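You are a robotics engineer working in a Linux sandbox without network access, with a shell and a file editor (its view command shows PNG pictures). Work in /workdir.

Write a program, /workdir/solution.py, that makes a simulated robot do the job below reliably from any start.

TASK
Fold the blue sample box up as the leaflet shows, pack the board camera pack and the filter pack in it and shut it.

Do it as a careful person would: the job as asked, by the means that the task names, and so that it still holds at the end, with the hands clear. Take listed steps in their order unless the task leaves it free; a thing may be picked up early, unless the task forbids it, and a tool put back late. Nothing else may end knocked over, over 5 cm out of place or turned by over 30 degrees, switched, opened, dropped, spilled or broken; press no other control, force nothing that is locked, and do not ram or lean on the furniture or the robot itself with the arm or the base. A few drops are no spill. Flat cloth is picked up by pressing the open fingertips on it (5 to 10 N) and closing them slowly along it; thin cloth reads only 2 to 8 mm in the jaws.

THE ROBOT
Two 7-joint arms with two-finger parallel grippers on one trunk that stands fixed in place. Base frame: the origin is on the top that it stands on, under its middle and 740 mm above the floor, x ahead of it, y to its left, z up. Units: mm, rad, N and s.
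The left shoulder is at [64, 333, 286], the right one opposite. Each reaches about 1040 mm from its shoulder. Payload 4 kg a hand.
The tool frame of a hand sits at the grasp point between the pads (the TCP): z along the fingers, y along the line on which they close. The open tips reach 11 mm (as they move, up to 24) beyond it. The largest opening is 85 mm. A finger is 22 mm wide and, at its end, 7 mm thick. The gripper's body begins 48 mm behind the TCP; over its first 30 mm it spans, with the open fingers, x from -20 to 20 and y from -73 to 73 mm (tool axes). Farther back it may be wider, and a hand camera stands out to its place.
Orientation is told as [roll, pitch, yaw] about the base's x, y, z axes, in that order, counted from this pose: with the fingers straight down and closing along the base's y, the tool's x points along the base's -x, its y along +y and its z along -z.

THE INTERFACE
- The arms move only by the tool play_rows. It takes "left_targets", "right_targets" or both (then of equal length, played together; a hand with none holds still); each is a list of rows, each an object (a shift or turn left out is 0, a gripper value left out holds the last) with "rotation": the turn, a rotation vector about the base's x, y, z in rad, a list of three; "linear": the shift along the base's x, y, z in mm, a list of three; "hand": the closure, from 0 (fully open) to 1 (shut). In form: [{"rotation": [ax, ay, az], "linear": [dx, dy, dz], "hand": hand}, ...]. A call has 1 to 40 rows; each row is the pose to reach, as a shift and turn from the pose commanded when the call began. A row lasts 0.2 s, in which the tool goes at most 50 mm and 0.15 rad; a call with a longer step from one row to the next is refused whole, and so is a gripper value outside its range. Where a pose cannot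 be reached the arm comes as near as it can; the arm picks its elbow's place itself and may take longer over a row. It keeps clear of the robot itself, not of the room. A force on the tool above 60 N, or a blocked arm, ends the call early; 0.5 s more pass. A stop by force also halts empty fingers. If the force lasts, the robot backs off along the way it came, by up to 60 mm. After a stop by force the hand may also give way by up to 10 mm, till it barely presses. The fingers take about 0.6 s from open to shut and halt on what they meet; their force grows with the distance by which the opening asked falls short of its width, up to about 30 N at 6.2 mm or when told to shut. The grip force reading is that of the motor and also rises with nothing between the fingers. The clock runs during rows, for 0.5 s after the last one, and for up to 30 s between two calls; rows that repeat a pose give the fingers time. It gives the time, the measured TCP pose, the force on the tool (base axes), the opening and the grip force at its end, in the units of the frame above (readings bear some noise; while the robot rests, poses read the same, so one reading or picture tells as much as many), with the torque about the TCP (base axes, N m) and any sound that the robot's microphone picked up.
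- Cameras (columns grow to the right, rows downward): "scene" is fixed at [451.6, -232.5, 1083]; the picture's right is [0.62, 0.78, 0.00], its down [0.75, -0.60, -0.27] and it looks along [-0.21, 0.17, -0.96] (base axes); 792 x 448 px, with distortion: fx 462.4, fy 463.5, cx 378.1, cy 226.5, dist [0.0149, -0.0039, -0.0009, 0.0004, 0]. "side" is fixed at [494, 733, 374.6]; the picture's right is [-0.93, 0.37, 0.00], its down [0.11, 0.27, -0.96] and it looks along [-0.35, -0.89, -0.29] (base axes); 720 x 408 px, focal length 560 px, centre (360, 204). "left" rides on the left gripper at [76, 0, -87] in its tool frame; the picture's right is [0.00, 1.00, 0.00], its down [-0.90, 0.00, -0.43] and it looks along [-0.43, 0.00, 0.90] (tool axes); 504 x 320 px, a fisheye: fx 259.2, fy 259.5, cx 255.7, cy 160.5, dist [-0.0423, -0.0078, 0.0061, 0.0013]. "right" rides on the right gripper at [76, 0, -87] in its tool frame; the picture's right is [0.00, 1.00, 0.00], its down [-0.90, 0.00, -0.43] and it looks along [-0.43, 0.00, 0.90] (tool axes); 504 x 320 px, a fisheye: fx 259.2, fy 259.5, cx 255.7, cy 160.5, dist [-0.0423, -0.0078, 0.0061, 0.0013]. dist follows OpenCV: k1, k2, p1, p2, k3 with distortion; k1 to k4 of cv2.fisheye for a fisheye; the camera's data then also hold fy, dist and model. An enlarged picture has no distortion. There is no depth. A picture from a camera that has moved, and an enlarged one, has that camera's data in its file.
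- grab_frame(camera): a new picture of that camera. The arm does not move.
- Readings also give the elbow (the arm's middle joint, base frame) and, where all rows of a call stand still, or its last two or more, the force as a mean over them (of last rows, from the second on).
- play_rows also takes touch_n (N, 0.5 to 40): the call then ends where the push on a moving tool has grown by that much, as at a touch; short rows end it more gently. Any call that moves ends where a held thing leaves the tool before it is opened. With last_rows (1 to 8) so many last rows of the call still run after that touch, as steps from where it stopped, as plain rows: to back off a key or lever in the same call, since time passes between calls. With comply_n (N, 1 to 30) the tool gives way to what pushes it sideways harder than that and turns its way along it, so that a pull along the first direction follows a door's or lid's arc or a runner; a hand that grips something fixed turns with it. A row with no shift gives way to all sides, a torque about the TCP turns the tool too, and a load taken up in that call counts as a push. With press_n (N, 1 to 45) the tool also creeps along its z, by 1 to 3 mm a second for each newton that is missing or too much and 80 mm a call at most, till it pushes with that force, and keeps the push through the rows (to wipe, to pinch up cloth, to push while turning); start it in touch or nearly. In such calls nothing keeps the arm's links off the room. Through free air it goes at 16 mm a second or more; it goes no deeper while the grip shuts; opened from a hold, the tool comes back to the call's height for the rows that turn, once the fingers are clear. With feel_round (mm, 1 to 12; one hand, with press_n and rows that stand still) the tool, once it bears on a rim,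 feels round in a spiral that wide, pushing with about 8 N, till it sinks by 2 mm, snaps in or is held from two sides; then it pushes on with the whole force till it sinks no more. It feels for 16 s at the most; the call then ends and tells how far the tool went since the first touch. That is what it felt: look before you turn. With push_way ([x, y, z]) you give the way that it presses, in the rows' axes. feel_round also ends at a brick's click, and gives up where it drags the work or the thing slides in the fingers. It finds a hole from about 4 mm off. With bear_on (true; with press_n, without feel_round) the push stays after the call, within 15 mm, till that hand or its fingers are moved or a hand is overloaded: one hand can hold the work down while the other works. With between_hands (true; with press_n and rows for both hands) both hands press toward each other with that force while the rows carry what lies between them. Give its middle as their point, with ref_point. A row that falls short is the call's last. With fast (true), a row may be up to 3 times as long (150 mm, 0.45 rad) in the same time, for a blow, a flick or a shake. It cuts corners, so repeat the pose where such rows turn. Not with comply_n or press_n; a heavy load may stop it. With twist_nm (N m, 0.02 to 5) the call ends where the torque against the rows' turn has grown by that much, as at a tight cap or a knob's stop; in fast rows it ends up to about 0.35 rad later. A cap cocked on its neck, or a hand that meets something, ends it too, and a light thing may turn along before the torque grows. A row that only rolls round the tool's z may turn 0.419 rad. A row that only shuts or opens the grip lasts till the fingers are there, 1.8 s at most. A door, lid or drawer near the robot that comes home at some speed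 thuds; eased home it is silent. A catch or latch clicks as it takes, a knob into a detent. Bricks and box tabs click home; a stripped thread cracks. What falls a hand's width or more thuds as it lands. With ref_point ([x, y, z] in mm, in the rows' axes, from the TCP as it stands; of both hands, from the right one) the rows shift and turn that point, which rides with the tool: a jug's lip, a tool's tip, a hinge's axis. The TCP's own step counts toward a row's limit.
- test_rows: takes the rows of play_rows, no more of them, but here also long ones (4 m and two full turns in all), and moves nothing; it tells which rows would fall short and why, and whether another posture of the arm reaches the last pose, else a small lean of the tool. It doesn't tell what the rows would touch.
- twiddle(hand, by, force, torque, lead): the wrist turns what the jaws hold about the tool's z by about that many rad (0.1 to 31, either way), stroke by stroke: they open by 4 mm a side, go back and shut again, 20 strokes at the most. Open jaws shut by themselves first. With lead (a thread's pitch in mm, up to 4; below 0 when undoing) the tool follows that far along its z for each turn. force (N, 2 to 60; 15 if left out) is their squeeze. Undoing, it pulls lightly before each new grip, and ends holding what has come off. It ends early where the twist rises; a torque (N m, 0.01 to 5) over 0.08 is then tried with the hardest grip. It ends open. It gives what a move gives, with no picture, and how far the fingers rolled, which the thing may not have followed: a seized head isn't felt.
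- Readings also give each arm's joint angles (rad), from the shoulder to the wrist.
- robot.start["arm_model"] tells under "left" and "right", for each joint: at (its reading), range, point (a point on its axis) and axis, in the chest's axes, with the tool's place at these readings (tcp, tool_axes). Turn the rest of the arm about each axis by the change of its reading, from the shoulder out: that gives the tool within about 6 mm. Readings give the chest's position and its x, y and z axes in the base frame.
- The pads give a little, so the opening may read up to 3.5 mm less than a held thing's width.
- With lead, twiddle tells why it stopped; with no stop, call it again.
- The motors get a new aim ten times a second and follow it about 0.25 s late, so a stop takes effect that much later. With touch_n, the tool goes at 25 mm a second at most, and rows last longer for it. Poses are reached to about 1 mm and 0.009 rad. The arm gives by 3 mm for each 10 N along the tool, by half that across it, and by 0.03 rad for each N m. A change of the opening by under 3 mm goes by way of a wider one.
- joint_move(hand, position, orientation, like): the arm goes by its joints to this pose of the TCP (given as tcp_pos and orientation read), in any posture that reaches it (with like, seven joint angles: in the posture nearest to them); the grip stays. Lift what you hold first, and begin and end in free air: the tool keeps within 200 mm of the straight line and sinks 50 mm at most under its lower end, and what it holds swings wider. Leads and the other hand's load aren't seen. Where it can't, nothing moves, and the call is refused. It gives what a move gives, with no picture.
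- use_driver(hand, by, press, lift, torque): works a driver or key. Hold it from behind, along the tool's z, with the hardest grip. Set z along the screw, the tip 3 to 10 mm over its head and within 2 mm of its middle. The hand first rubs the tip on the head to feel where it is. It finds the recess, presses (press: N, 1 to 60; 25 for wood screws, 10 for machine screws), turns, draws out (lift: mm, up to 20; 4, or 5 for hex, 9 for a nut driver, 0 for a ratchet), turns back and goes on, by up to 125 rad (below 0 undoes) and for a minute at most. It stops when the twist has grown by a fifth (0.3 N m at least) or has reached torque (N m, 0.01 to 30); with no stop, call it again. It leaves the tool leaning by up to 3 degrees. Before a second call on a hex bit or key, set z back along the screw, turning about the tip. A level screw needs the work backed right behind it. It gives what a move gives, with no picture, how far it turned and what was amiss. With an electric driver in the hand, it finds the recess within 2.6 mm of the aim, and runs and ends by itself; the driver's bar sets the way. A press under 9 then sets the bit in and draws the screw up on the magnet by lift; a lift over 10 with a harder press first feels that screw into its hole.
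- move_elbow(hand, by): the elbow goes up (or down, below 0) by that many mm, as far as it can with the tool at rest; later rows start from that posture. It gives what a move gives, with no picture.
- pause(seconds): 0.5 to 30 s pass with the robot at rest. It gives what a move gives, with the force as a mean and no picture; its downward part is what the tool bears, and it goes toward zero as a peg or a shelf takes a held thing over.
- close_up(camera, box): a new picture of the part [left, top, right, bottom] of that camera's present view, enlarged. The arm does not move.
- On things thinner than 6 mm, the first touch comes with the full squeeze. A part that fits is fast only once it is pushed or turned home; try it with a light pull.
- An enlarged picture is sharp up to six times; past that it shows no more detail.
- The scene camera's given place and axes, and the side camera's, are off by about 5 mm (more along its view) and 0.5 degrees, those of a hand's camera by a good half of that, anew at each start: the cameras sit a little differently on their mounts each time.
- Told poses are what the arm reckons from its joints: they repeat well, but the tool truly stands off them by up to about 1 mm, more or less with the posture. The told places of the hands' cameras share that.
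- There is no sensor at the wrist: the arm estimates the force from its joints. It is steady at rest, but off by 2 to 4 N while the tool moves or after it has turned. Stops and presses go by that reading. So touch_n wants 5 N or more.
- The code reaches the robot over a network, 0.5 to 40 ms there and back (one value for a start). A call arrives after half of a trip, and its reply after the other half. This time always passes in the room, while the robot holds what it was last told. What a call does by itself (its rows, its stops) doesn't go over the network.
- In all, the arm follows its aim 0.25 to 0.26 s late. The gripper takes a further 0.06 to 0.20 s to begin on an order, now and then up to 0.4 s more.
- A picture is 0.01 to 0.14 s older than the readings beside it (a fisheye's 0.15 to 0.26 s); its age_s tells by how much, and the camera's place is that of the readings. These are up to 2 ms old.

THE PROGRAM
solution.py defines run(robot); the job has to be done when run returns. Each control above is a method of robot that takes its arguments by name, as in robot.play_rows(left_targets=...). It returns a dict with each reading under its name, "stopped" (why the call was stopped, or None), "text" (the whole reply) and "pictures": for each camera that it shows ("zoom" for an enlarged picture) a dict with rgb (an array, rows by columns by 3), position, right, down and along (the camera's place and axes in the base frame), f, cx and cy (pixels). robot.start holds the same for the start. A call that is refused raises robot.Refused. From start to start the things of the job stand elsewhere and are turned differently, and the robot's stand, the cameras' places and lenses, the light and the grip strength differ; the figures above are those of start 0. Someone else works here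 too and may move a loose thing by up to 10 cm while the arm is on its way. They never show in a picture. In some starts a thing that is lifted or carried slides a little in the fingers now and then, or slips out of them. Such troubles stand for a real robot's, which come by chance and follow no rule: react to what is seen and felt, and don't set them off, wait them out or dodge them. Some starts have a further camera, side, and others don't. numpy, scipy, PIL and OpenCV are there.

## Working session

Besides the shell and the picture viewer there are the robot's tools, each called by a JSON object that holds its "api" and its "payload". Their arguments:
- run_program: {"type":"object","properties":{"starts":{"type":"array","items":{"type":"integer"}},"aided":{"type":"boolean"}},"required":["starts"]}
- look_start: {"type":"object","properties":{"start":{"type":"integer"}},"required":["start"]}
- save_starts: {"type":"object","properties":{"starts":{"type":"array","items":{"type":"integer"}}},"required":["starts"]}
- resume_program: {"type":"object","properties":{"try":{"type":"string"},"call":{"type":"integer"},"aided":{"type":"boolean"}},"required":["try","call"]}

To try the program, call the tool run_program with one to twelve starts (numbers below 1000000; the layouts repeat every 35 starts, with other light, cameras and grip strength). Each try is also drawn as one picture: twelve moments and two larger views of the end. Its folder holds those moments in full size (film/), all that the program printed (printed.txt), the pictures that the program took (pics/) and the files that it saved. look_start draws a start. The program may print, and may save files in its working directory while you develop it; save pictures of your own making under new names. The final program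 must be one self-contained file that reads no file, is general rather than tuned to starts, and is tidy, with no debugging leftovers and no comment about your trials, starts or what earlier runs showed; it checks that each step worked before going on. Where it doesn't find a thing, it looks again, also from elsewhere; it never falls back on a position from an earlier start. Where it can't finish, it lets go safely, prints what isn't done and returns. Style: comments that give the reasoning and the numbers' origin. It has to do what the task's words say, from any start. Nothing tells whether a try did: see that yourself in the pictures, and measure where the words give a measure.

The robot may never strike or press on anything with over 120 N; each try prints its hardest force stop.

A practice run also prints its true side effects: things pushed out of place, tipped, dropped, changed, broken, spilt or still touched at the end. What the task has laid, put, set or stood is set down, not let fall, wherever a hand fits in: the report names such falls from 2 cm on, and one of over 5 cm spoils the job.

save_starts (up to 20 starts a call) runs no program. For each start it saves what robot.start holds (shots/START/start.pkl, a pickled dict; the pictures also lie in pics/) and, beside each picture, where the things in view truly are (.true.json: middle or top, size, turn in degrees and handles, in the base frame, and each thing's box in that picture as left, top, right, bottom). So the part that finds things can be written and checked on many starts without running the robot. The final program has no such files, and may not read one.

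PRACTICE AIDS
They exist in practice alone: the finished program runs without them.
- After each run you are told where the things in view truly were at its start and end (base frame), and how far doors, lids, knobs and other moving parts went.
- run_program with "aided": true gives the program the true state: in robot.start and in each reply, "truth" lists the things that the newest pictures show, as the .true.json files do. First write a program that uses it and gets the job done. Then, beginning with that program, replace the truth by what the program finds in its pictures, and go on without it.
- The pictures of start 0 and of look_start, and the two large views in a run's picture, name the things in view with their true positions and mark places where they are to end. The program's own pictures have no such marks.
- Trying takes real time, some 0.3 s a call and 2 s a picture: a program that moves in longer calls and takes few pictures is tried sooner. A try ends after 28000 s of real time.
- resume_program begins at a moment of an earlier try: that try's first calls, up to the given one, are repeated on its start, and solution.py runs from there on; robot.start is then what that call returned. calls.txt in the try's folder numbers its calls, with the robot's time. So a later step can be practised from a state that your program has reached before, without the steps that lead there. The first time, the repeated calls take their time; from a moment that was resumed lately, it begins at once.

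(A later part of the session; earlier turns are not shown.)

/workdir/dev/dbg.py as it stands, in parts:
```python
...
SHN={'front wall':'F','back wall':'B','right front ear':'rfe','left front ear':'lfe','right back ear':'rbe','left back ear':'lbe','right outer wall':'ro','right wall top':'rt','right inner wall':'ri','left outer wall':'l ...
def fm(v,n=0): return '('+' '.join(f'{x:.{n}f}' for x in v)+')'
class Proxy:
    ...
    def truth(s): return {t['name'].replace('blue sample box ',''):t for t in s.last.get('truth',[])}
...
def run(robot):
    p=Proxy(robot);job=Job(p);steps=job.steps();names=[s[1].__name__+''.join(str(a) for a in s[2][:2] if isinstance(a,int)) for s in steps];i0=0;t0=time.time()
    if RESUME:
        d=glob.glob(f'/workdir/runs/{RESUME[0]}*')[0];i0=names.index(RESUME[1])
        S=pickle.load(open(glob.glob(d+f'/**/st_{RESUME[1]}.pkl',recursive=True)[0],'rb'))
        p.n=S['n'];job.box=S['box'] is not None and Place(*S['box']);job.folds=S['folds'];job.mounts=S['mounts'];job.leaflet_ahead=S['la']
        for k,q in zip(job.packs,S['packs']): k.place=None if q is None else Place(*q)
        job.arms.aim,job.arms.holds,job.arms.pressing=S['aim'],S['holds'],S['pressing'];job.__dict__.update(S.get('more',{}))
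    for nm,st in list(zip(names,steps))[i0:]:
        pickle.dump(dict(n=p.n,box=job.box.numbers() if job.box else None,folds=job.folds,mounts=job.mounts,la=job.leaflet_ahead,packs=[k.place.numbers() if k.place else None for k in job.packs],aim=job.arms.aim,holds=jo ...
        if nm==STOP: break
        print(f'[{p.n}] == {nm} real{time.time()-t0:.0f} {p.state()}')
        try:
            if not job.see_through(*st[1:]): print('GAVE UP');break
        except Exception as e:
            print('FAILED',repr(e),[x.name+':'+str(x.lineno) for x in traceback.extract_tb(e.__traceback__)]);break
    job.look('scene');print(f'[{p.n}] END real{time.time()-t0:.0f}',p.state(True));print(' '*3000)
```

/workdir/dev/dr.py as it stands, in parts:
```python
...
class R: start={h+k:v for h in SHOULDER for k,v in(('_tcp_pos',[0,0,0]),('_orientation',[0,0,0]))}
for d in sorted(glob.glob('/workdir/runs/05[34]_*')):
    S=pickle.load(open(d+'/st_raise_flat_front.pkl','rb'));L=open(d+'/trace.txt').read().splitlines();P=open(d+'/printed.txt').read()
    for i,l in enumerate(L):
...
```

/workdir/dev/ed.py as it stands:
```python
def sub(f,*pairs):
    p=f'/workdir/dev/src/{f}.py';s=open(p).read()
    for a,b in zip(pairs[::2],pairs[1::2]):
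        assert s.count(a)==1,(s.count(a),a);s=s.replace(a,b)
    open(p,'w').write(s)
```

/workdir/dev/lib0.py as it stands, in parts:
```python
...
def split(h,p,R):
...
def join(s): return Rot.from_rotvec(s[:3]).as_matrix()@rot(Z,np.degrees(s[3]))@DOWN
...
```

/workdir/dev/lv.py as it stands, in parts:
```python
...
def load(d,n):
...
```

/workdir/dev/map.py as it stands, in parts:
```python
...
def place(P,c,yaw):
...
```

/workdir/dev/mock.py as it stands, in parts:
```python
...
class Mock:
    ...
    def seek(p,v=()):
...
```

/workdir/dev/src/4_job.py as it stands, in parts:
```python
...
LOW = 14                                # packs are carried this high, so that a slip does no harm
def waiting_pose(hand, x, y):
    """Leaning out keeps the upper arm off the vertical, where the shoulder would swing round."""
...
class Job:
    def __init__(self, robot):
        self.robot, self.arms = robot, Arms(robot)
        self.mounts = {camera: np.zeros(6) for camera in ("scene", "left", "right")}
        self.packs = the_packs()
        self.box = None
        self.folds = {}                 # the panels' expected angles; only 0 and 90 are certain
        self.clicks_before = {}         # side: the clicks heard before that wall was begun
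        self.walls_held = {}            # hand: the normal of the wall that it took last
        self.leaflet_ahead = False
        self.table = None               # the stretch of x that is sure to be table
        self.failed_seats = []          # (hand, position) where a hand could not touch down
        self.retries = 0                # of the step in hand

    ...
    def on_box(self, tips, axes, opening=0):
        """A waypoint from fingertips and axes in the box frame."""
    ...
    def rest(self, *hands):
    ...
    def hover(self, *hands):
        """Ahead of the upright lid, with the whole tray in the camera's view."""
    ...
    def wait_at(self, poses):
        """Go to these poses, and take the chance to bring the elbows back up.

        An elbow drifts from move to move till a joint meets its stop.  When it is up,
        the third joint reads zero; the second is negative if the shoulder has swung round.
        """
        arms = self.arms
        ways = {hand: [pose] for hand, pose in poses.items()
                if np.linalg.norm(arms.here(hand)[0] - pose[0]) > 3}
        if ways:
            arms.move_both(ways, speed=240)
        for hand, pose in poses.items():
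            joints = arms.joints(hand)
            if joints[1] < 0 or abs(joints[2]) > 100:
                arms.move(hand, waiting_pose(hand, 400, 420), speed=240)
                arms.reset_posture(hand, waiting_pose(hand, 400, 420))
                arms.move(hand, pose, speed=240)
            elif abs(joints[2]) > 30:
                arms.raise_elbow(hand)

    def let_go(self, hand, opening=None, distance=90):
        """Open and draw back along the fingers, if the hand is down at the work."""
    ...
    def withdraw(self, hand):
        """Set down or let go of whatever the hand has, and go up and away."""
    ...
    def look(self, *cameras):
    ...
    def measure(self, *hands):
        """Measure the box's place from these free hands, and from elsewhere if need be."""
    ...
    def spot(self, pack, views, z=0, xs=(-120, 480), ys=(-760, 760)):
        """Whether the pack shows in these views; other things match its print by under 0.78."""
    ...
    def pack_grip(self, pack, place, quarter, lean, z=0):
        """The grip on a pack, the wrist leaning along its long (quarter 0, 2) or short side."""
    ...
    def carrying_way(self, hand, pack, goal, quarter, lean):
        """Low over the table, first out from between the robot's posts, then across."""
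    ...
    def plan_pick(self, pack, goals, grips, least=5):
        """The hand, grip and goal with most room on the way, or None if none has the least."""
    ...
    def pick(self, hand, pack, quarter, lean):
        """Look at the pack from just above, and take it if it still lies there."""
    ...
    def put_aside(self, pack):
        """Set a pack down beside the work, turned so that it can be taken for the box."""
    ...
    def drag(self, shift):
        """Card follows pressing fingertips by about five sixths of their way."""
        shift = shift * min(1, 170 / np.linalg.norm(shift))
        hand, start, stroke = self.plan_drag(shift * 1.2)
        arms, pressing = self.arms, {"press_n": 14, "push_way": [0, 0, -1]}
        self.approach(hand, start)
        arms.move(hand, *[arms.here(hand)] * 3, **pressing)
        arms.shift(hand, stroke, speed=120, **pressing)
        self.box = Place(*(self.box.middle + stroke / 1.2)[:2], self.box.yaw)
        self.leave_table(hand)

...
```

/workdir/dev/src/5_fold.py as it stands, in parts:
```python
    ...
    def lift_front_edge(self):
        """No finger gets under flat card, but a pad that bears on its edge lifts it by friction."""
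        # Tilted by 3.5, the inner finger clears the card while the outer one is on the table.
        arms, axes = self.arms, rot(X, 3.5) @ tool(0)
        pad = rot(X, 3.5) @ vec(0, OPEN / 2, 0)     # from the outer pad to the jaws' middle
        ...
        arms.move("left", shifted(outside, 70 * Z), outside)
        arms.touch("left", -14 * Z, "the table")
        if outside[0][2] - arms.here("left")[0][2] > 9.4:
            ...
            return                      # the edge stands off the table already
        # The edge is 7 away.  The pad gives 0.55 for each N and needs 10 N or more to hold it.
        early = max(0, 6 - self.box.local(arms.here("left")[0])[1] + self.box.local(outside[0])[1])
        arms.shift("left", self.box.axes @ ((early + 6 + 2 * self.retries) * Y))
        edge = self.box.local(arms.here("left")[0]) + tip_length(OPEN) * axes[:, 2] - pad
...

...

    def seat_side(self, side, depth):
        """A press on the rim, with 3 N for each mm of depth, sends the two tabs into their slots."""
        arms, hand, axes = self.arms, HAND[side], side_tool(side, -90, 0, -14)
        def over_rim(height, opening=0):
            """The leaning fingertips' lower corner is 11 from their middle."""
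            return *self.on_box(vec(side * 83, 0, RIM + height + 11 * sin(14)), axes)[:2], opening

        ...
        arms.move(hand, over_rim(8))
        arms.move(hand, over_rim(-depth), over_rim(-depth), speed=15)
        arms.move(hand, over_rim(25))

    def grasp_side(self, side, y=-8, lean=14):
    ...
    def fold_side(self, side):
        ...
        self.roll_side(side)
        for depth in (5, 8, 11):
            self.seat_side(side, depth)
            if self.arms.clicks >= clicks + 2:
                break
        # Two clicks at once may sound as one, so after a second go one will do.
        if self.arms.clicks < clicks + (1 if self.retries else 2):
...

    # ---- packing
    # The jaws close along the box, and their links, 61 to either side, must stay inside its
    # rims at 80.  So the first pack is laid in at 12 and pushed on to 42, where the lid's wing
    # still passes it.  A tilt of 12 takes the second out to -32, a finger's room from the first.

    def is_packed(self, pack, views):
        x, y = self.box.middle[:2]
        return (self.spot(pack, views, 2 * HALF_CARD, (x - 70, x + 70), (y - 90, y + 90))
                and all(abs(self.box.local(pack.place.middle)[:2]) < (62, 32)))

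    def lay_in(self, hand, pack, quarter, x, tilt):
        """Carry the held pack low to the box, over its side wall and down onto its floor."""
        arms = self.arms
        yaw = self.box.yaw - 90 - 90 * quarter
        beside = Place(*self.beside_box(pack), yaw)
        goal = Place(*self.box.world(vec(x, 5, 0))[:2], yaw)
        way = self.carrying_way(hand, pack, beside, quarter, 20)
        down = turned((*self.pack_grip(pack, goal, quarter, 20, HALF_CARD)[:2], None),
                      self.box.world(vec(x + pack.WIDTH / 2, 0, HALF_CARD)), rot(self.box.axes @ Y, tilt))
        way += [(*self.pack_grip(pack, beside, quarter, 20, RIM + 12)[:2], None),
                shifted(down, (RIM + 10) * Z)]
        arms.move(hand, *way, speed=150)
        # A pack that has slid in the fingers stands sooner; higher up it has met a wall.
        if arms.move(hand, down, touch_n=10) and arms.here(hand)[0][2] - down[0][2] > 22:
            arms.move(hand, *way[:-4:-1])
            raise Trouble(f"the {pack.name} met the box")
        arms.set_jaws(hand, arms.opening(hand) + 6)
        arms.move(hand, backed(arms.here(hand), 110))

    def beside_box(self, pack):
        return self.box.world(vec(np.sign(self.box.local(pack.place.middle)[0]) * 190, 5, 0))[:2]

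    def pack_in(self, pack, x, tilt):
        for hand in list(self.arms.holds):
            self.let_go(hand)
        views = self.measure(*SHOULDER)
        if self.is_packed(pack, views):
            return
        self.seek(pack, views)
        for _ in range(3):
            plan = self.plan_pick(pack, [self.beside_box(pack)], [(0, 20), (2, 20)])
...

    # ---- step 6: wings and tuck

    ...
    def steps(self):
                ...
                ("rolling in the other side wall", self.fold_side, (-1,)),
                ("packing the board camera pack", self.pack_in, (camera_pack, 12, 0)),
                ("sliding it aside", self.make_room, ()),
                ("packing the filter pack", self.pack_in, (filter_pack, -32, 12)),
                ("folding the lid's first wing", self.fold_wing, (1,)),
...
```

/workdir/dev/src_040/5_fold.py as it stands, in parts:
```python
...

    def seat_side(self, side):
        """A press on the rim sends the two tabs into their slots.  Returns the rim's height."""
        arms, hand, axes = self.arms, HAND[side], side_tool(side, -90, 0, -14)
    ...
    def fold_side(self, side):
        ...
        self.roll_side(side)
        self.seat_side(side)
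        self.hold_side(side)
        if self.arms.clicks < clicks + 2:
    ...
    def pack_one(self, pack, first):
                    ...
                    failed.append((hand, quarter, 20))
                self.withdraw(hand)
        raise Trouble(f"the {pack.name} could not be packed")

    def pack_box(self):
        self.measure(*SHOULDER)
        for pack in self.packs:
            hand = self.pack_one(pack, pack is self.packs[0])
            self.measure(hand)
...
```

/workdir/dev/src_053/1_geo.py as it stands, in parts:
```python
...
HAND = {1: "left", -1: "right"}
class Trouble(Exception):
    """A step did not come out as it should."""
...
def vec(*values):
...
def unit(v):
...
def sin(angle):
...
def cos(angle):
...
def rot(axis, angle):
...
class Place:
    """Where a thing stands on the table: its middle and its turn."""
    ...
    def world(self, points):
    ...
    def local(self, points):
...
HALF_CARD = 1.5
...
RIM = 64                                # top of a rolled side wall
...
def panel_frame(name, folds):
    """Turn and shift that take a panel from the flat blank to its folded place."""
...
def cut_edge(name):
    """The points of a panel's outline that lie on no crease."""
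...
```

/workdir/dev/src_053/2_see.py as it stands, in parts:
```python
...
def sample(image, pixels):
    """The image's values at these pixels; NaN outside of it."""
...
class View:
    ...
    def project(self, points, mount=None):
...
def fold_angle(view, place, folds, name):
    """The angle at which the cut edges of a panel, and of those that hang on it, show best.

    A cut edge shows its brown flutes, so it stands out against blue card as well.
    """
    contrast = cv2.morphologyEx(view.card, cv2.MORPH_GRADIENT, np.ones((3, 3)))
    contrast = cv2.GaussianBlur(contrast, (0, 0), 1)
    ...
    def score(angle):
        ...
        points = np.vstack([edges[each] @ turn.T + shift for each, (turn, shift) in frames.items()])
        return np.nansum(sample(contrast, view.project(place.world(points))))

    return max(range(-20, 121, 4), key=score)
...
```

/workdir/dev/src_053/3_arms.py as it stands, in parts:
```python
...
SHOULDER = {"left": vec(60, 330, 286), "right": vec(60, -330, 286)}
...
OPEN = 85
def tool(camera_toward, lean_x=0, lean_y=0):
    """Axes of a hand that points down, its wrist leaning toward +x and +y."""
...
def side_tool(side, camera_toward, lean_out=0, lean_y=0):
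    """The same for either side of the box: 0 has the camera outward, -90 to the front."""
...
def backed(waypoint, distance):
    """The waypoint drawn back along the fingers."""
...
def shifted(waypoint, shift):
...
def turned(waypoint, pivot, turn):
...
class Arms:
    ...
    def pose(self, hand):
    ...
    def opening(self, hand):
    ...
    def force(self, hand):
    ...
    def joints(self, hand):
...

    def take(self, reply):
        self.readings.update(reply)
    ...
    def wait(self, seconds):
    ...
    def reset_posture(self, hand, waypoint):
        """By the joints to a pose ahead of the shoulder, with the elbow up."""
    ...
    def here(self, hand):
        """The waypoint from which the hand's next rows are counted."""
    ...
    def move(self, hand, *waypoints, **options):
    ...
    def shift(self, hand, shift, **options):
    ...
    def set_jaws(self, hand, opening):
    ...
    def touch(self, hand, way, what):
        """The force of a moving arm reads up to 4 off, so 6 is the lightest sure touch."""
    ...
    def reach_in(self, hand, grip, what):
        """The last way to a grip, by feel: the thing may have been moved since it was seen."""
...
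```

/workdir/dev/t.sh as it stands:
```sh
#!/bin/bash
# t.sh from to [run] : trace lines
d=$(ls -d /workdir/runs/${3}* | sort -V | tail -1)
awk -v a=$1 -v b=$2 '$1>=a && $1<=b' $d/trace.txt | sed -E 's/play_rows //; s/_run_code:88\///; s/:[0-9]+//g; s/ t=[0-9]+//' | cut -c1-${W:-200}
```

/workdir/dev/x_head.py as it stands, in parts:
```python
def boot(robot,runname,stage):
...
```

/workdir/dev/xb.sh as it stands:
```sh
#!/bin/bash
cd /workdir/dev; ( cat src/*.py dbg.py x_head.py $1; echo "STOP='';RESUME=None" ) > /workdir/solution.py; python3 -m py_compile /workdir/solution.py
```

View /workdir/dev/a.png

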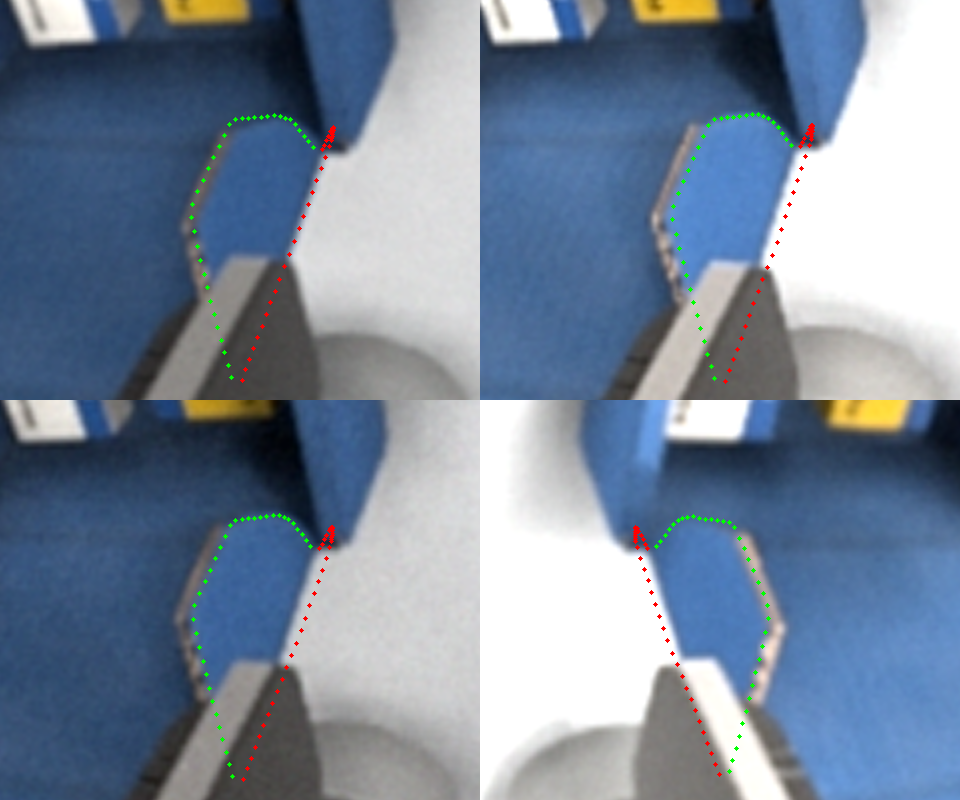

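```bash
cd /workdir/dev; cat > wg2.py <<'E'
from lv import *
import re
np.set_printoptions(precision=0,suppress=True,linewidth=250)
print(' '*22,np.arange(-8,121,4)[11:]*1.)
for d in sorted(glob.glob('/workdir/runs/05[34]_*')):
    P=open(d+'/printed.txt').read().splitlines();n=None
    for l in P:
        m=re.match(r'  \[(\d+)\] locate',l)
        if m: n=int(m.group(1))
        m=re.match(r"  seen \('wing', (-?1)\) (\d+)",l)
        if m:
            name=('wing',int(m.group(1)));V,box,folds,b,_=load(d,n);v=V[0];place=Place(*box)
            c=cv2.GaussianBlur(cv2.morphologyEx(v.card,cv2.MORPH_GRADIENT,np.ones((3,3))),(0,0),1);E=cut_edge(name);S=[];C=[]
            for a in range(36,121,4):
                t,s=panel_frame(name,{**folds,name:a});p=place.world(E@t.T+s);S.append(np.nansum(sample(c,v.project(p))));C.append(abs(unit(v.position-p.mean(0))@place.axes@t[:,2]))
            S=np.array(S);print(d[-11:].replace('_start',' '),name[1],m.group(2),'edge-on',36+4*np.argmin(C),'low peak %.0f high peak %.0f at %d, 72-80: %.0f, min %.0f'%(S[:9].max(),S[11:].max(),80+4*S[11:].argmax(),S[9:11].max(),S[9:].min()))
E
python3 wg2.py | tail -n +2 | awk '{print}' | cut -c1-100
```

```text
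/053 1 1 92 edge-on 64 low peak 7 high peak 10 at 92, 72-80: 2, min 1
/053 1 -1 100 edge-on 64 low peak 9 high peak 11 at 100, 72-80: 2, min 2
053 11 1 96 edge-on 64 low peak 8 high peak 9 at 96, 72-80: 2, min 2
053 11 -1 92 edge-on 64 low peak 8 high peak 9 at 92, 72-80: 2, min 2
053 12 1 104 edge-on 64 low peak 8 high peak 10 at 104, 72-80: 3, min 2
053 12 -1 104 edge-on 64 low peak 9 high peak 10 at 104, 72-80: 2, min 2
053 14 1 104 edge-on 64 low peak 7 high peak 9 at 104, 72-80: 2, min 2
053 14 -1 100 edge-on 64 low peak 8 high peak 10 at 100, 72-80: 1, min 1
053 15 1 92 edge-on 64 low peak 8 high peak 9 at 92, 72-80: 2, min 2
053 15 -1 88 edge-on 64 low peak 7 high peak 9 at 88, 72-80: 2, min 2
053 23 1 92 edge-on 64 low peak 10 high peak 11 at 92, 72-80: 3, min 2
053 23 -1 92 edge-on 64 low peak 8 high peak 11 at 92, 72-80: 3, min 2
053 26 1 92 edge-on 64 low peak 9 high peak 10 at 92, 72-80: 3, min 2
053 26 -1 92 edge-on 64 low peak 9 high peak 10 at 92, 72-80: 3, min 2
053 31 1 92 edge-on 64 low peak 9 high peak 11 at 92, 72-80: 2, min 2
053 31 -1 92 edge-on 64 low peak 7 high peak 10 at 92, 72-80: 2, min 2
053 33 1 92 edge-on 64 low peak 8 high peak 10 at 92, 72-80: 2, min 2
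053 33 -1 100 edge-on 64 low peak 9 high peak 11 at 100, 72-80: 3, min 2
/053 4 1 92 edge-on 64 low peak 8 high peak 10 at 92, 72-80: 3, min 2
/053 4 -1 92 edge-on 64 low peak 8 high peak 10 at 92, 72-80: 2, min 2
/053 8 1 64 edge-on 64 low peak 10 high peak 9 at 100, 72-80: 3, min 3
/053 8 1 100 edge-on 64 low peak 8 high peak 9 at 100, 72-80: 3, min 2
/053 8 1 92 edge-on 64 low peak 8 high peak 10 at 92, 72-80: 3, min 3
/053 8 -1 100 edge-on 64 low peak 9 high peak 11 at 100, 72-80: 3, min 2
054 15 1 92 edge-on 64 low peak 7 high peak 9 at 92, 72-80: 2, min 2
054 15 -1 92 edge-on 64 low peak 8 high peak 10 at 92, 72-80: 3, min 2
054 16 1 96 edge-on 64 low peak 8 high peak 11 at 96, 72-80: 2, min 1
054 16 -1 64 edge-on 64 low peak 11 high peak 11 at 100, 72-80: 2, min 2
054 16 -1 100 edge-on 64 low peak 11 high peak 11 at 100, 72-80: 2, min 2
054 16 -1 104 edge-on 64 low peak 11 high peak 11 at 104, 72-80: 3, min 2
054 17 1 96 edge-on 64 low peak 7 high peak 9 at 96, 72-80: 2, min 2
054 17 -1 92 edge-on 64 low peak 8 high peak 10 at 92, 72-80: 2, min 1
054 18 1 88 edge-on 64 low peak 8 high peak 9 at 88, 72-80: 1, min 1
054 18 -1 60 edge-on 64 low peak 9 high peak 8 at 96, 72-80: 1, min 1
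054 18 -1 60 edge-on 64 low peak 9 high peak 9 at 96, 72-80: 1, min 1
054 18 -1 92 edge-on 64 low peak 9 high peak 9 at 92, 72-80: 1, min 1
054 19 1 92 edge-on 64 low peak 7 high peak 10 at 92, 72-80: 2, min 2
054 19 -1 92 edge-on 64 low peak 10 high peak 10 at 92, 72-80: 3, min 2
054 21 1 100 edge-on 64 low peak 10 high peak 11 at 100, 72-80: 3, min 2
054 21 -1 100 edge-on 64 low peak 8 high peak 10 at 100, 72-80: 2, min 2
054 22 1 100 edge-on 64 low peak 9 high peak 10 at 100, 72-80: 2, min 2
054 22 -1 100 edge-on 64 low peak 9 high peak 12 at 100, 72-80: 2, min 2
054 24 1 100 edge-on 64 low peak 9 high peak 10 at 100, 72-80: 3, min 3
054 24 -1 64 edge-on 64 low peak 10 high peak 10 at 100, 72-80: 2, min 2
054 24 -1 64 edge-on 64 low peak 11 high peak 9 at 100, 72-80: 2, min 2
054 24 -1 104 edge-on 64 low peak 10 high peak 11 at 104, 72-80: 2, min 2
054 25 1 92 edge-on 64 low peak 9 high peak 10 at 92, 72-80: 2, min 2
054 25 -1 100 edge-on 64 low peak 9 high peak 11 at 100, 72-80: 2, min 2
054 29 1 100 edge-on 64 low peak 8 high peak 10 at 100, 72-80: 2, min 2
054 29 -1 92 edge-on 64 low peak 7 high peak 10 at 92, 72-80: 2, min 2
054 34 1 92 edge-on 64 low peak 8 high peak 10 at 92, 72-80: 2, min 2
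054 34 -1 96 edge-on 64 low peak 9 high peak 10 at 96, 72-80: 2, min 2
```

```bash
cd /workdir/dev; cat > /tmp/e.py <<'E'
from ed import sub
sub('2_see','''    A cut edge shows its brown flutes, so it stands out against blue card as well.
    """''','''    A cut edge shows its brown flutes, so it stands out against blue card as well.
    Seen edge-on it lies on the crease, which shows at any angle; that counts half.
    """''','''        return np.nansum(sample(contrast, view.project(place.world(points))))
''','''        facing = abs(unit(place.local(view.position) - points.mean(0)) @ frames[name][0][:, 2])
        shown = np.nansum(sample(contrast, view.project(place.world(points))))
        return shown if facing > .1 else shown / 2
''')
sub('4_job','arms.shift(hand, stroke, speed=120, **pressing)','arms.shift(hand, stroke, speed=60, **pressing)')
sub('5_fold','''        arms.touch("left", -14 * Z, "the table")''','''        arms.touch("left", -18 * Z, "the table")''',
'''The pad gives 0.55 for each N and needs 10 N or more to hold it.''','''The pad gives 0.55 for each N and needs 12 N or more to hold it.''',
'(early + 6 + 2 * self.retries)','(early + 8 + min(self.retries, 2))')
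E
PYTHONPATH=. python3 /tmp/e.py; cat > wg3.py <<'E'
from lv import *
import re,collections
O=collections.defaultdict(list)
for d in sorted(glob.glob('/workdir/runs/05[34]_*')):
    P=open(d+'/printed.txt').read().splitlines();n=None
    for l in P:
        m=re.match(r'  \[(\d+)\] locate',l)
        if m: n=int(m.group(1))
        m=re.match(r"  seen (.*) (-?\d+)$",l)
        if m:
            name=eval(m.group(1)) if '(' in m.group(1) else m.group(1);V,box,folds,b,_=load(d,n);a=fold_angle(V[0],Place(*box),folds,name)
            O[name].append(str(a) if a==int(m.group(2)) else f'{m.group(2)}>{a}')
for k,v in O.items(): print(k,' '.join(v))
E
python3 wg3.py; W=150 ./t.sh 196 206 054_start16 | sed -E 's/R\([^)]*\) F\([^)]*\) o[0-9]+//; s/box.*rt=/rt=/'; grep "==" ../runs/054_start16/printed.txt | cut -c1-40 | sed -n 7,10p
```

```text
back 60 84 60 84 56 84 60 84 56 88 60 88 56 84 60 88 56 88 56 84 60 84 56 80 60 84 60 84 60 88 60 80 60 88 56 84 56 84 60 84 56 84 60 84 60 84
front 80 88 80 80 88 80 84 84 80 88 88 84 88 84 84 88 88 88 80 88 80 80 80
('back ear', -1) 92 92 88 92 92 92 92 88 88 92 92 92 92 92 92 92 92 92 92 92 88 88 92
('front ear', -1) 84 92 96 92 96 84 96 96 96 84 84 96 84 96 84 84 96 84 84 84 96 92 84
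('back ear', 1) 92 92 92 92 88 92 92 92 80>92 88 92 88 92 88 92 88 92 88 92 92 92 92 92
('front ear', 1) 84 96 84 96 92 84 96 96 96 96 96 96 96 96 84 96 92 96 96 80 96 92 96
('wing', 1) 92 96 104 104 92 92 92 92 92 92 64>100 100 92 92 96 96 88 92 100 100 100 92 100 92
('wing', -1) 100 92 104 100 88 92 92 92 100 92 100 92 64>100 100 104 92 60>96 60>96 92 92 100 100 64>100 64>100 104 100 92 96
196 see_through/fold_side/roll_side L(260 83 39) F(1 -2 -1) o17  box(248 1 3)90,0 F=90 B=83 rfe=89 lfe=86 rbe=89 lbe=84 ro=
197 see_through/fold_side/roll_side L(260 85 40) F(1 -1 -2) o9  box(248 0 4)90,1 F=91 B=83 rfe=90 lfe=86 rbe=90 lbe=84 ro=
198 see_through/fold_side/roll_side L(260 85 37) F(1 -0 11) o9  box(248 -1 2)90,0 F=90 B=83 rfe=90 lfe=86 rbe=90 lbe=84 ro=
199 fold_side/roll_side/set_jaws L(260 85 37) F(1 -1 0) o24  box(248 0 2)90,0 F=90 B=83 rfe=90 lfe=86 rbe=90 lbe=84 ro=90 
200 see_through/fold_side/seat_side L(256 83 105) F(1 1 -1) o24  box(248 0 2)90,0 F=90 rfe=90 lfe=86 rbe=90 lbe=84 ro=90 rt
201 see_through/fold_side/seat_side L(256 84 98) F(1 0 3) o0  box(248 0 2)90,0 F=90 B=83 rfe=90 lfe=86 rbe=90 lbe=84 ro=90
202 see_through/fold_side/seat_side L(256 83 90) F(-0 -1 13) o0  box(248 0 2)90,0 F=90 B=83 rfe=90 lfe=86 rbe=89 lbe=84 ro=
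203 see_through/fold_side/seat_side L(256 84 116) F(0 0 -1) o0  rt=
204 hold/hover/wait_at L(320 151 245) F(1 -0 -1) o85  rt=80 ri=99 lw=1
205 hold/<lambda>/grasp_side L(274 85 97) F(0 0 1) o30  rt=80 r
206 <lambda>/grasp_side/reach_in L(264 85 56) F(-0 -1 -0) o30  box(248 0 2)90,0 F=90 B=83 rfe=90 lfe=86 rbe=89 lbe=84 ro=90
[157] == fold_ears1 real743 t=340 box(25
[182] == fold_side1 real893 t=404 box(24
[203] == fold_side-1 real983 t=442 box(2
[231] == pack_in12 real1073 t=491 box(24
```

```bash
cd /workdir/dev; cat > x60.py <<'E'
def run(robot):
    p,job,say=boot(robot,'054_start16','fold_side-1');arms=job.arms;side=1;hand='left'
    def pr(t):
        T=p.truth();print(t,fm(arms.pose(hand)[0],1),fm(arms.force(hand)),' '.join(f"{v}={T[k]['now']:.1f}" for k,v in SHN.items() if k in T and v in('ro','rt','ri','rbe','rfe','B')),fm(T['blue sample box']['centre'],1) if 'blue sample box' in T else '')
    job.look('left');pr('start')
    def press(x,y,depth,axes,wait=0):
        def over(h): return *job.on_box(vec(x,y,RIM+h+11*sin(14)),axes)[:2],0
        arms.move(hand,over(25));arms.move(hand,over(8));arms.move(hand,over(-depth),over(-depth),speed=15);pr(f'x{x} y{y} d{depth} in ')
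        if wait: arms.wait(wait);pr('   waited')
        arms.move(hand,over(25));pr('   out')
    A=side_tool(side,-90,0,-14)
    press(83,0,9,A);press(83,0,12,A,4);press(79,0,5,A);press(79,0,9,A);press(77,0,9,A,4)
    job.grasp_side(1);arms.wait(5);pr('pinched');job.let_go(hand);pr('let go')
    print(' '*3000)
E
./xb.sh x60.py
```

```text
(no output)
```

{"api": "resume_program", "payload": {"try": "054_start16", "call": 203, "aided": true}}

```text
start 16: the program ran to its end; ended at 484 s after 29 calls; force stops 0; side effects: sample box front is still touched; picture: runs/055_start16/film.png
truly, at the start (base frame, mm): blue sample box middle [230.0, -105.0, 2.0], turned 110.0 degrees; board camera pack middle [189.0, -387.0, 10.0], turned 2.0 degrees; blue sample box inside top [226.0, -107.0, 3.0], turned 110.0 degrees; filter pack middle [230.0, 314.0, 9.0], turned -150.0 degrees; blue sample box right front ear middle [270.0, 25.0, 2.0], turned to -0.0 degrees (shut 90.0, open 0.0); blue sample box front wall middle [309.0, -76.0, 2.0], turned to 0.0 degrees (shut 90.0, open 0.0); blue sample box left inner wall middle [295.0, -280.0, 2.0], turned to 0.0 degrees (shut 90.0, open 0.0); blue sample box left wall top middle [283.0, -249.0, 2.0], turned to 0.0 degrees (shut 90.0, open 0.0); blue sample box left front ear middle [346.0, -178.0, 2.0], turned to -0.0 degrees (shut 90.0, open 0.0); blue sample box right outer wall middle [189.0, 6.0, 2.0], turned to -0.0 degrees (shut 90.0, open 0.0); blue sample box left outer wall middle [272.0, -217.0, 2.0], turned to -0.0 degrees (shut 90.0, open 0.0); blue sample box right wall top middle [177.0, 38.0, 2.0], turned to 0.0 degrees (shut 90.0, open 0.0); blue sample box right inner wall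 middle [165.0, 69.0, 2.0], turned to 0.0 degrees (shut 90.0, open 0.0); blue sample box left back ear middle [190.0, -236.0, 2.0], turned to 0.0 degrees (shut 90.0, open 0.0); blue sample box right back ear middle [114.0, -33.0, 2.0], turned to 0.0 degrees (shut 90.0, open 0.0)
truly, at the end (base frame, mm): blue sample box middle [248.0, 0.0, 2.0], turned 90.0 degrees; board camera pack middle [189.0, -387.0, 10.0], turned 2.0 degrees; blue sample box inside top [244.0, 0.0, 3.0], turned 90.0 degrees; filter pack middle [244.0, 372.0, 9.0], turned 179.0 degrees; blue sample box left front ear middle [278.0, -87.0, 31.0], turned to 86.4 degrees (shut 90.0, open 0.0); blue sample box front wall middle [302.0, 0.0, 32.0], turned to 90.1 degrees (shut 90.0, open 0.0); blue sample box right wall top middle [248.0, 85.0, 63.0], turned to 88.7 degrees (shut 90.0, open 0.0); blue sample box left back ear middle [215.0, -87.0, 33.0], turned to 84.4 degrees (shut 90.0, open 0.0); blue sample box left outer wall middle [248.0, -119.0, 2.0], turned to 0.4 degrees (shut 90.0, open 0.0); blue sample box right lid wing middle [183.0, 99.0, 115.0], turned to 1.3 degrees (shut 90.0, open 0.0); blue sample box right front ear middle [278.0, 85.0, 31.0], turned to 89.5 degrees (shut 90.0, open 0.0); blue sample box right inner wall middle [248.0, 81.0, 33.0], turned to 90.7 degrees (shut 90.0, open 0.0); blue sample box right outer wall middle [248.0, 88.0, 32.0], turned to 89.5 degrees (shut 90.0, open 0.0); blue sample box back wall middle [191.0, 0.0, 32.0], turned to 84.0 degrees (shut 90.0, open 0.0); blue sample box left wall top middle [248.0, -153.0, 2.0], turned to -0.2 degrees (shut 90.0, open 0.0); blue sample box right back ear middle [215.0, 85.0, 33.0], turned to 89.4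 degrees (shut 90.0, open 0.0)
truly, parts that move: blue sample box right front ear turns from 90 (shut) to 0 (open) degrees: -0 at the start, -22.2 to 149.4 on the way, 89.5 at the end; blue sample box front wall turns from 90 (shut) to 0 (open) degrees: 0 at the start, -8.7 to 146.3 on the way, 90.1 at the end; blue sample box left inner wall turns from 90 (shut) to 0 (open) degrees: 0 at the start, 0 to 0.4 on the way, 0.3 at the end; blue sample box left wall top turns from 90 (shut) to 0 (open) degrees: 0 at the start, -0.3 to 0 on the way, -0.2 at the end; blue sample box left front ear turns from 90 (shut) to 0 (open) degrees: -0 at the start, -22.2 to 148 on the way, 86.4 at the end; blue sample box right outer wall turns from 90 (shut) to 0 (open) degrees: -0 at the start, -0.4 to 90.4 on the way, 89.5 at the end; blue sample box left outer wall turns from 90 (shut) to 0 (open) degrees: -0 at the start, -1 to 1.1 on the way, 0.4 at the end; blue sample box right wall top turns from 90 (shut) to 0 (open) degrees: 0 at the start, -0.1 to 90 on the way, 88.7 at the end
```

```bash
cd /workdir/dev; cut -c1-150 ../runs/055_start16/printed.txt | grep -v '^ *$'
```

```text
start (256.5 84.1 115.5) (0 0 -1) rfe=89.5 rbe=89.4 ro=89.6 rt=80.3 ri=98.9 (248.0 0.0 2.0)
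x83 y0 d9 in  (255.2 81.1 89.6) (-3 1 24) B=82.9 rfe=89.7 rbe=90.8 ro=90.2 rt=82.3 ri=97.0 (248.0 0.0 2.0)
   out (255.0 81.8 114.5) (2 0 -0) rfe=89.5 rbe=89.4 ro=89.6 rt=82.5 ri=96.8 (248.0 0.0 2.0)
x83 y0 d12 in  (255.4 80.8 89.1) (-3 1 31) B=83.3 rfe=90.0 rbe=91.0 ro=90.4 rt=86.8 ri=92.5 (248.0 0.0 2.0)
   waited (255.4 80.7 88.8) (-1 1 28) B=84.0 rfe=90.1 rbe=90.9 ro=90.4 rt=90.0 ri=89.7 (248.0 0.0 2.0)
   out (255.4 82.6 114.7) (2 -1 -0) B=84.0 rfe=89.5 rbe=89.4 ro=89.5 rt=89.8 ri=89.5 (248.0 0.0 2.0)
x79 y0 d5 in  (255.4 76.8 86.6) (1 -2 5) B=84.0 rfe=89.5 rbe=89.4 ro=89.5 rt=89.8 ri=89.5 (248.0 0.0 2.0)
   out (255.6 78.7 114.5) (-0 0 -0) B=84.0 rfe=89.5 rbe=89.4 ro=89.5 rt=89.8 ri=89.5 (248.0 -1.0 2.0)
x79 y0 d9 in  (255.4 75.7 83.2) (1 -3 6) B=84.0 rfe=89.5 rbe=89.4 ro=89.5 rt=89.8 ri=89.5 (248.0 1.0 2.0)
   out (254.7 78.4 114.5) (-0 0 -1) B=84.0 rfe=89.5 rbe=89.4 ro=89.5 rt=89.8 ri=89.5 (248.0 -1.0 2.0)
x77 y0 d9 in  (255.7 75.2 82.9) (1 -3 7) B=84.0 rfe=89.5 rbe=89.4 ro=89.5 rt=89.8 ri=89.5 (248.0 1.0 2.0)
   waited (255.8 75.2 82.9) (0 -3 7) B=84.0 rfe=89.5 rbe=89.4 ro=89.5 rt=89.8 ri=89.5 (248.0 1.0 2.0)
   out (255.5 76.5 114.9) (0 1 -0) B=84.0 rfe=89.5 rbe=89.4 ro=89.5 rt=89.8 ri=89.5 (248.0 -1.0 2.0)
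pinched (262.7 84.4 55.8) (-1 1 1) B=84.0 rfe=89.5 rbe=89.5 ro=90.0 rt=89.9 ri=90.6 (248.0 -1.0 2.0)
let go (284.8 83.6 143.4) (-1 -0 -1) B=84.0 rfe=89.5 rbe=89.4 ro=89.5 rt=88.7 ri=90.7 (248.0 0.0 2.0)
```

```bash
cd /workdir/dev
grep -h "lay_in" ../runs/05[34]_*/joints.txt | python3 -c "
import sys,re
for l in sys.stdin:
    J=[list(map(float,x.split())) for x in re.findall(r'[LR]\(([^)]*)\)',l)]
    for j in J:
        if j[1]<8 or abs(j[2])>60: print(l[:30],j)
" | head; cat > /tmp/e.py <<'E'
from ed import sub
s=open('src/5_fold.py').read()
a=s.index('    # ---- packing');b=s.index('    # ---- step 6')
s=s[:a]+'''    # ---- packing
    # The jaws close along the box, and their links, 61 to either side, must stay inside its
    # rims at 80.  So the first pack is laid in at 12 and pushed on to 42, where the lid's wing
    # still passes it.  A tilt of 12 takes the second out to 32, a finger's room from the first.

    def is_packed(self, pack, views):
        """Close to the front wall, a pack shows only from straight above."""
        x, y = self.box.middle[:2]
        floor = 2 * HALF_CARD, (x - 70, x + 70), (y - 90, y + 90)
        seen = self.spot(pack, views, *floor)
        if not seen:
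            self.rest("right")
            self.arms.move("left", (vec(x + 15, y, 260), tool(0), OPEN))
            seen = self.spot(pack, self.look("left", "scene"), *floor)
            self.hover("left")
        return seen and all(abs(self.box.local(pack.place.middle)[:2]) < (62, 32))

    def beside_box(self, pack):
        return self.box.world(vec(np.sign(self.box.local(pack.place.middle)[0]) * 190, 5, 0))[:2]

    def fetch(self, pack):
        """Take the pack by its long sides.  Returns the hand and which way round it has it."""
        for _ in range(3):
            plan = self.plan_pick(pack, [self.beside_box(pack)], [(0, 20), (2, 20)])
            if plan:
                hand, quarter = plan[:2]
                self.pick(hand, pack, quarter, 20)
                return hand, quarter
            self.put_aside(pack)
        raise Trouble(f"no hand can bring the {pack.name} to the box")

    def lay_in(self, pack, x, tilt):
        """Carry the pack low to the box, over its side wall and down onto its floor."""
        arms, (hand, quarter) = self.arms, self.fetch(pack)

        def holding(middle, z):
            place = Place(*middle[:2], self.box.yaw - 90 - 90 * quarter)
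            return *self.pack_grip(pack, place, quarter, 20, z)[:2], None

        beside = Place(*self.beside_box(pack), self.box.yaw - 90 - 90 * quarter)
        arms.move(hand, *self.carrying_way(hand, pack, beside, quarter, 20), speed=150)
        if arms.is_swung_round(hand):
            raise Trouble(f"the {hand} arm would meet a joint's stop over the box")
        lifted = holding(beside.middle, RIM + 12)
        lower_edge = self.box.world(vec(x + np.sign(tilt) * pack.WIDTH / 2, 0, HALF_CARD))
        down = turned(holding(self.box.world(vec(x, 5, 0)), HALF_CARD), lower_edge,
                      rot(self.box.axes @ Y, tilt))
        try:
            arms.move(hand, lifted, shifted(down, (RIM + 10) * Z), speed=150)
            # A pack that has slid in the fingers stands sooner; higher up it has met a wall.
            if arms.move(hand, down, touch_n=10) and arms.here(hand)[0][2] - down[0][2] > 22:
                raise Trouble(f"the {pack.name} met the box")
        except Trouble:
            if hand in arms.holds:      # back over the wall, to where it can be set down
                arms.shift(hand, (lifted[0][2] - arms.here(hand)[0][2]) * Z)
                arms.move(hand, lifted, holding(beside.middle, LOW))
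            raise
        arms.set_jaws(hand, arms.opening(hand) + 6)
        arms.move(hand, backed(arms.here(hand), 110))

    def slide(self, pack, side, inner, outer):
        """Shut fingers bring a pack's outer edge to 66: out by a push, in by pressing on its top."""
        arms, hand, axes = self.arms, HAND[side], side_tool(side, -90, 0, -20)
        y = np.clip(self.box.local(pack.place.middle)[1], -10, 10)

        def finger(x, z):
            """Beyond 32 from the middle, the links would meet a rim."""
            return self.on_box(vec(side * np.clip(x, -32, 32), y, z), axes)

        self.rest(HAND[-side])
        if outer < 66:
            # At the height of the pack's top, a finger is 12 thick.
            start, end = finger(inner - 17, 11), inner + 66 - outer - 12
            arms.move(hand, backed(start, 110), backed(start, 25))
            arms.reach_in(hand, start, "the " + pack.name)
            arms.move(hand, finger(end, 11), finger(end, 11), finger(end - 5, 11), speed=40)
        else:
            start = finger((inner + outer) / 2, pack.height + 15)
            arms.move(hand, backed(start, 90), start)
            arms.touch(hand, -18 * Z, "the " + pack.name)
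            arms.shift(hand, self.box.axes @ (side * (66 - outer) * X), speed=20,
                       press_n=6, push_way=[0, 0, -1])
        arms.move(hand, backed(arms.here(hand), 110))

    def settle(self, pack, least):
        """See that the pack's outer edge lies between least and 71.  Returns its side of the box."""
        for _ in range(3):
            if not self.is_packed(pack, self.measure(*SHOULDER)):
                raise Trouble(f"the {pack.name} is not in the box")
            x, turn = self.box.local(pack.place.middle)[0], pack.place.yaw - self.box.yaw
            half = (pack.length * abs(cos(turn)) + pack.WIDTH * abs(sin(turn))) / 2
            side = 1 if x > 0 else -1
            if least <= abs(x) + half <= 71:
                return side
            self.slide(pack, side, abs(x) - half, abs(x) + half)
        raise Trouble(f"the {pack.name} did not slide into its place")

    def pack_in(self, pack):
        for hand in list(self.arms.holds):
            self.let_go(hand)
        views, taken = self.measure(*SHOULDER), self.side_taken
        if not (self.retries and self.is_packed(pack, views)):
            self.seek(pack, views)
            self.lay_in(pack, -32 * taken if taken else 12, 12 * taken)
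        self.side_taken = self.settle(pack, 0 if taken else 60)

'''+s[b:]
open('src/5_fold.py','w').write(s)
sub('5_fold','''(camera_pack, 12, 0)),
                ("sliding it aside", self.make_room, ()),''','''(camera_pack,)),''','(filter_pack, -32, 12))','(filter_pack,))',
'''    def seat_side(self, side, depth):
        """A press on the rim, with 3 N for each mm of depth, sends the two tabs into their slots."""''',
'''    def seat_side(self, side):
        """A press of 30 N (12 deep) on the rim sends the tabs home; in 4 s the creases settle square."""''',
'vec(side * 83, 0, RIM + height','vec(side * 84.5, 0, RIM + height',
'''        arms.move(hand, over_rim(-depth), over_rim(-depth), speed=15)
''','''        arms.move(hand, over_rim(-12), speed=15)
        arms.wait(4)
''',
'''        for depth in (5, 8, 11):
            self.seat_side(side, depth)
            if self.arms.clicks >= clicks + 2:
                break
''','''        self.seat_side(side)
''')
sub('4_job','''        self.leaflet_ahead = False
''','''        self.side_taken = 0             # the side of the box in which a pack lies
        self.leaflet_ahead = False
''','''        An elbow drifts from move to move till a joint meets its stop.  When it is up,
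        the third joint reads zero; the second is negative if the shoulder has swung round.
''','''        An elbow drifts from move to move till a joint meets its stop.  When it is up,
        the third joint reads zero.
''','''            joints = arms.joints(hand)
            if joints[1] < 0 or abs(joints[2]) > 100:''','''            if arms.is_swung_round(hand):''','elif abs(joints[2]) > 30:','elif abs(arms.joints(hand)[2]) > 30:',
'''            try:
                self.withdraw(hand)
            except (Trouble, self.robot.Refused) as trouble:
                print("While backing off,", trouble)
                if self.arms.here(hand)[0][2] > 200:    # in free air the joints find a way round
                    self.arms.reset_posture(hand, waiting_pose(hand, 400, 420))
''','''            for _ in range(2):
                try:
                    self.withdraw(hand)
                    break
                except (Trouble, self.robot.Refused) as trouble:
                    print("While backing off,", trouble)
                    if self.arms.here(hand)[0][2] > 200:    # in free air the joints find a way
                        self.arms.reset_posture(hand, waiting_pose(hand, 400, 420))
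''')
sub('3_arms','''    def take(self, reply):''','''    def is_swung_round(self, hand):
        """Whether the upper arm has tipped backward or the elbow hangs down."""
        return self.joints(hand)[1] < 0 or abs(self.joints(hand)[2]) > 100

    def take(self, reply):''')
d=open('dbg.py').read()
d=d.replace("''.join(str(a) for a in s[2][:2] if isinstance(a,int))","''.join(str(a) if isinstance(a,int) else a.name[0] for a in s[2])").replace("table=job.table)","table=job.table,side_taken=job.side_taken)")
open('dbg.py','w').write(d)
E
PYTHONPATH=. python3 /tmp/e.py; ./b.sh; sed -n 26,80p mock.py
```

```text
235 lay_in/see_through L(21 14 [175.0, -69.0, 91.0, 114.0, 52.0, 75.0, -104.0]
                assert np.linalg.norm(new[0]-s.P[h][0])<=50 and np.linalg.norm(rotvec(new[1]@s.P[h][1].T))<=.15,(w,h)
                s.P[h]=new;p,R=new;wr=p-WRIST*R[:,2];B=p+HAND_BALLS[:,:3]@R.T
                g={"wd":np.linalg.norm(wr-SHOULDER[h])-250,'leaf':((334-B[:,0])*cos(36)+B[:,2]*sin(36)-HAND_BALLS[:,3])[2:].min(),'spin':175-abs(wrap(np.degrees(tilt_and_spin(h,p,R)[3])-heading(wr-SHOULDER[h])))}
                q0=s.q[h];s.q[h],err=s.A[h].step(q0,p,R);Q=np.degrees(s.q[h]);g['ikerr']=10-4*err;g['q7']=175-abs(Q[6]);g['q135']=175-abs(Q[[0,2,4]]).max();g['q6']=117-abs(Q[5])
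                if s.n>2: g['q2']=Q[1]+5
                for nm,(foot,head,rad) in zip(('mast','mast','base','base'),POSTS):
                    sh=np.clip((B-foot)@(head-foot)/np.sum((head-foot)**2),0,1);g[nm]=min(g.get(nm,999),(np.linalg.norm(B-foot-sh[:,None]*(head-foot),axis=1)-HAND_BALLS[:,3]).min()-rad)
                Bs=[p+HAND_BALLS[:,:3]@R.T for p,R in s.P.values()];g['HH']=(np.linalg.norm(Bs[0][:,None]-Bs[1][None],axis=2)-HAND_BALLS[:,3][:,None]-HAND_BALLS[:,3]).min()
                for a,v in g.items():
                    if v<8 and v<s.worst.get((w,h[0],a),99): s.worst[w,h[0],a]=v
        s.t+=.2*N+.5
        return s.rep("stopped in row 1: as much as was asked","touch") if early else s.rep("heard: click")
def grasp(self,hand,least,most,what): self.set_jaws(hand,0);self.holds[hand]=least
lid_angle=lambda *a:90;Arms.grasp=grasp;Job.look=lambda s,*c:[None];Job.fold_seen=lambda *a:90;rng=np.random.default_rng(0)
def go(n,full,noise=0):
    T=truth(n);m=Mock(n);j=Job(m);b=T['blue sample box'];log=[];where={}
    off=lambda:rng.normal(0,noise,3)*vec(1,1,.2)
    for p in j.packs: where[p.name]=Place(*(vec(*T[p.name]['centre'][:2],T[p.name]['yaw'])))
    def survey():
        j.take_posture();j.hover(*SHOULDER)
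        j.box=Place(*(vec(*b['centre'][:2],b['yaw'])+off()));j.leaflet_ahead=j.box.yaw<0;reach=j.box.world(OUTLINE)[:,0];j.table=min(reach.min(),-60),max(reach.max()-15,320)
        for p in j.packs: p.place=where[p.name]
    def loc(*a,**k):
        if not j.folds and noise: j.box=Place(*(j.box.numbers()+off()*.15))
        return True
    j.survey=survey;j.locate=loc;j.spot=lambda *a:True;inbox=set();j.is_packed=lambda p,v:p.name in inbox
    def cw(hand,pack,goal,q,l,old=j.carrying_way):
        if traceback.extract_stack()[-2].name=='put_aside': where[pack.name]=goal
        return old(hand,pack,goal,q,l)
    j.carrying_way=cw
    def seek(p,v=()):
        if not v: j.rest(*SHOULDER)
        p.place=where[p.name]
    j.seek=seek
    def li(hand,pack,q,x,t,old=j.lay_in): old(hand,pack,q,x,t);inbox.add(pack.name);pack.place=Place(*j.box.world(vec(x,5,0))[:2],0)
    j.lay_in=li
    def ip(p,v):
        if m.stage=='make_room': p.place=Place(*j.box.world(vec(43,5,0))[:2],0)
        return p.name in inbox
    j.is_packed=ip
    for nm in('drag','push','pick'):
        def w(*a,old=getattr(j,nm),nm=nm):
            r=old(*a);log.append(f'{nm}{j.box.numbers()}' if nm!='pick' else f'pick({a[0][0]},{a[1].name[0]},q{a[2]},{a[3]},{a[1].place.middle[:2]})');return r
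        setattr(j,nm,w)
    try:
        for _,st,args in j.steps():
            if full or st.__name__ in('survey','clear_table','raise_flat_front','pack_in','make_room'):
                if st.__name__=='pack_in' and args[1]>0 and not full: j.box=WORK_PLACE;j.arms.holds={};j.arms.pressing=set();[j.arms.reset_posture(h,waiting_pose(h,320,150)) for h in SHOULDER]
                m.stage=st.__name__;st(*args)
    except Trouble as e: log.append('TROUBLE '+str(e))
    W={k:round(v) for k,v in m.worst.items() if (k[2]!='leaf' or j.leaflet_ahead) and (full or v<0)}
    print(n,f'n{m.n} t{m.t:.0f}',' '.join(log),' '.join(m.ev),' '.join(f'{a}/{h}/{k}={v}' for (a,h,k),v in W.items()))
if __name__=='__main__':
    for n in eval(sys.argv[1]): go(n,sys.argv[2]=='full',float(sys.argv[3]) if len(sys.argv)>3 else 0)
```

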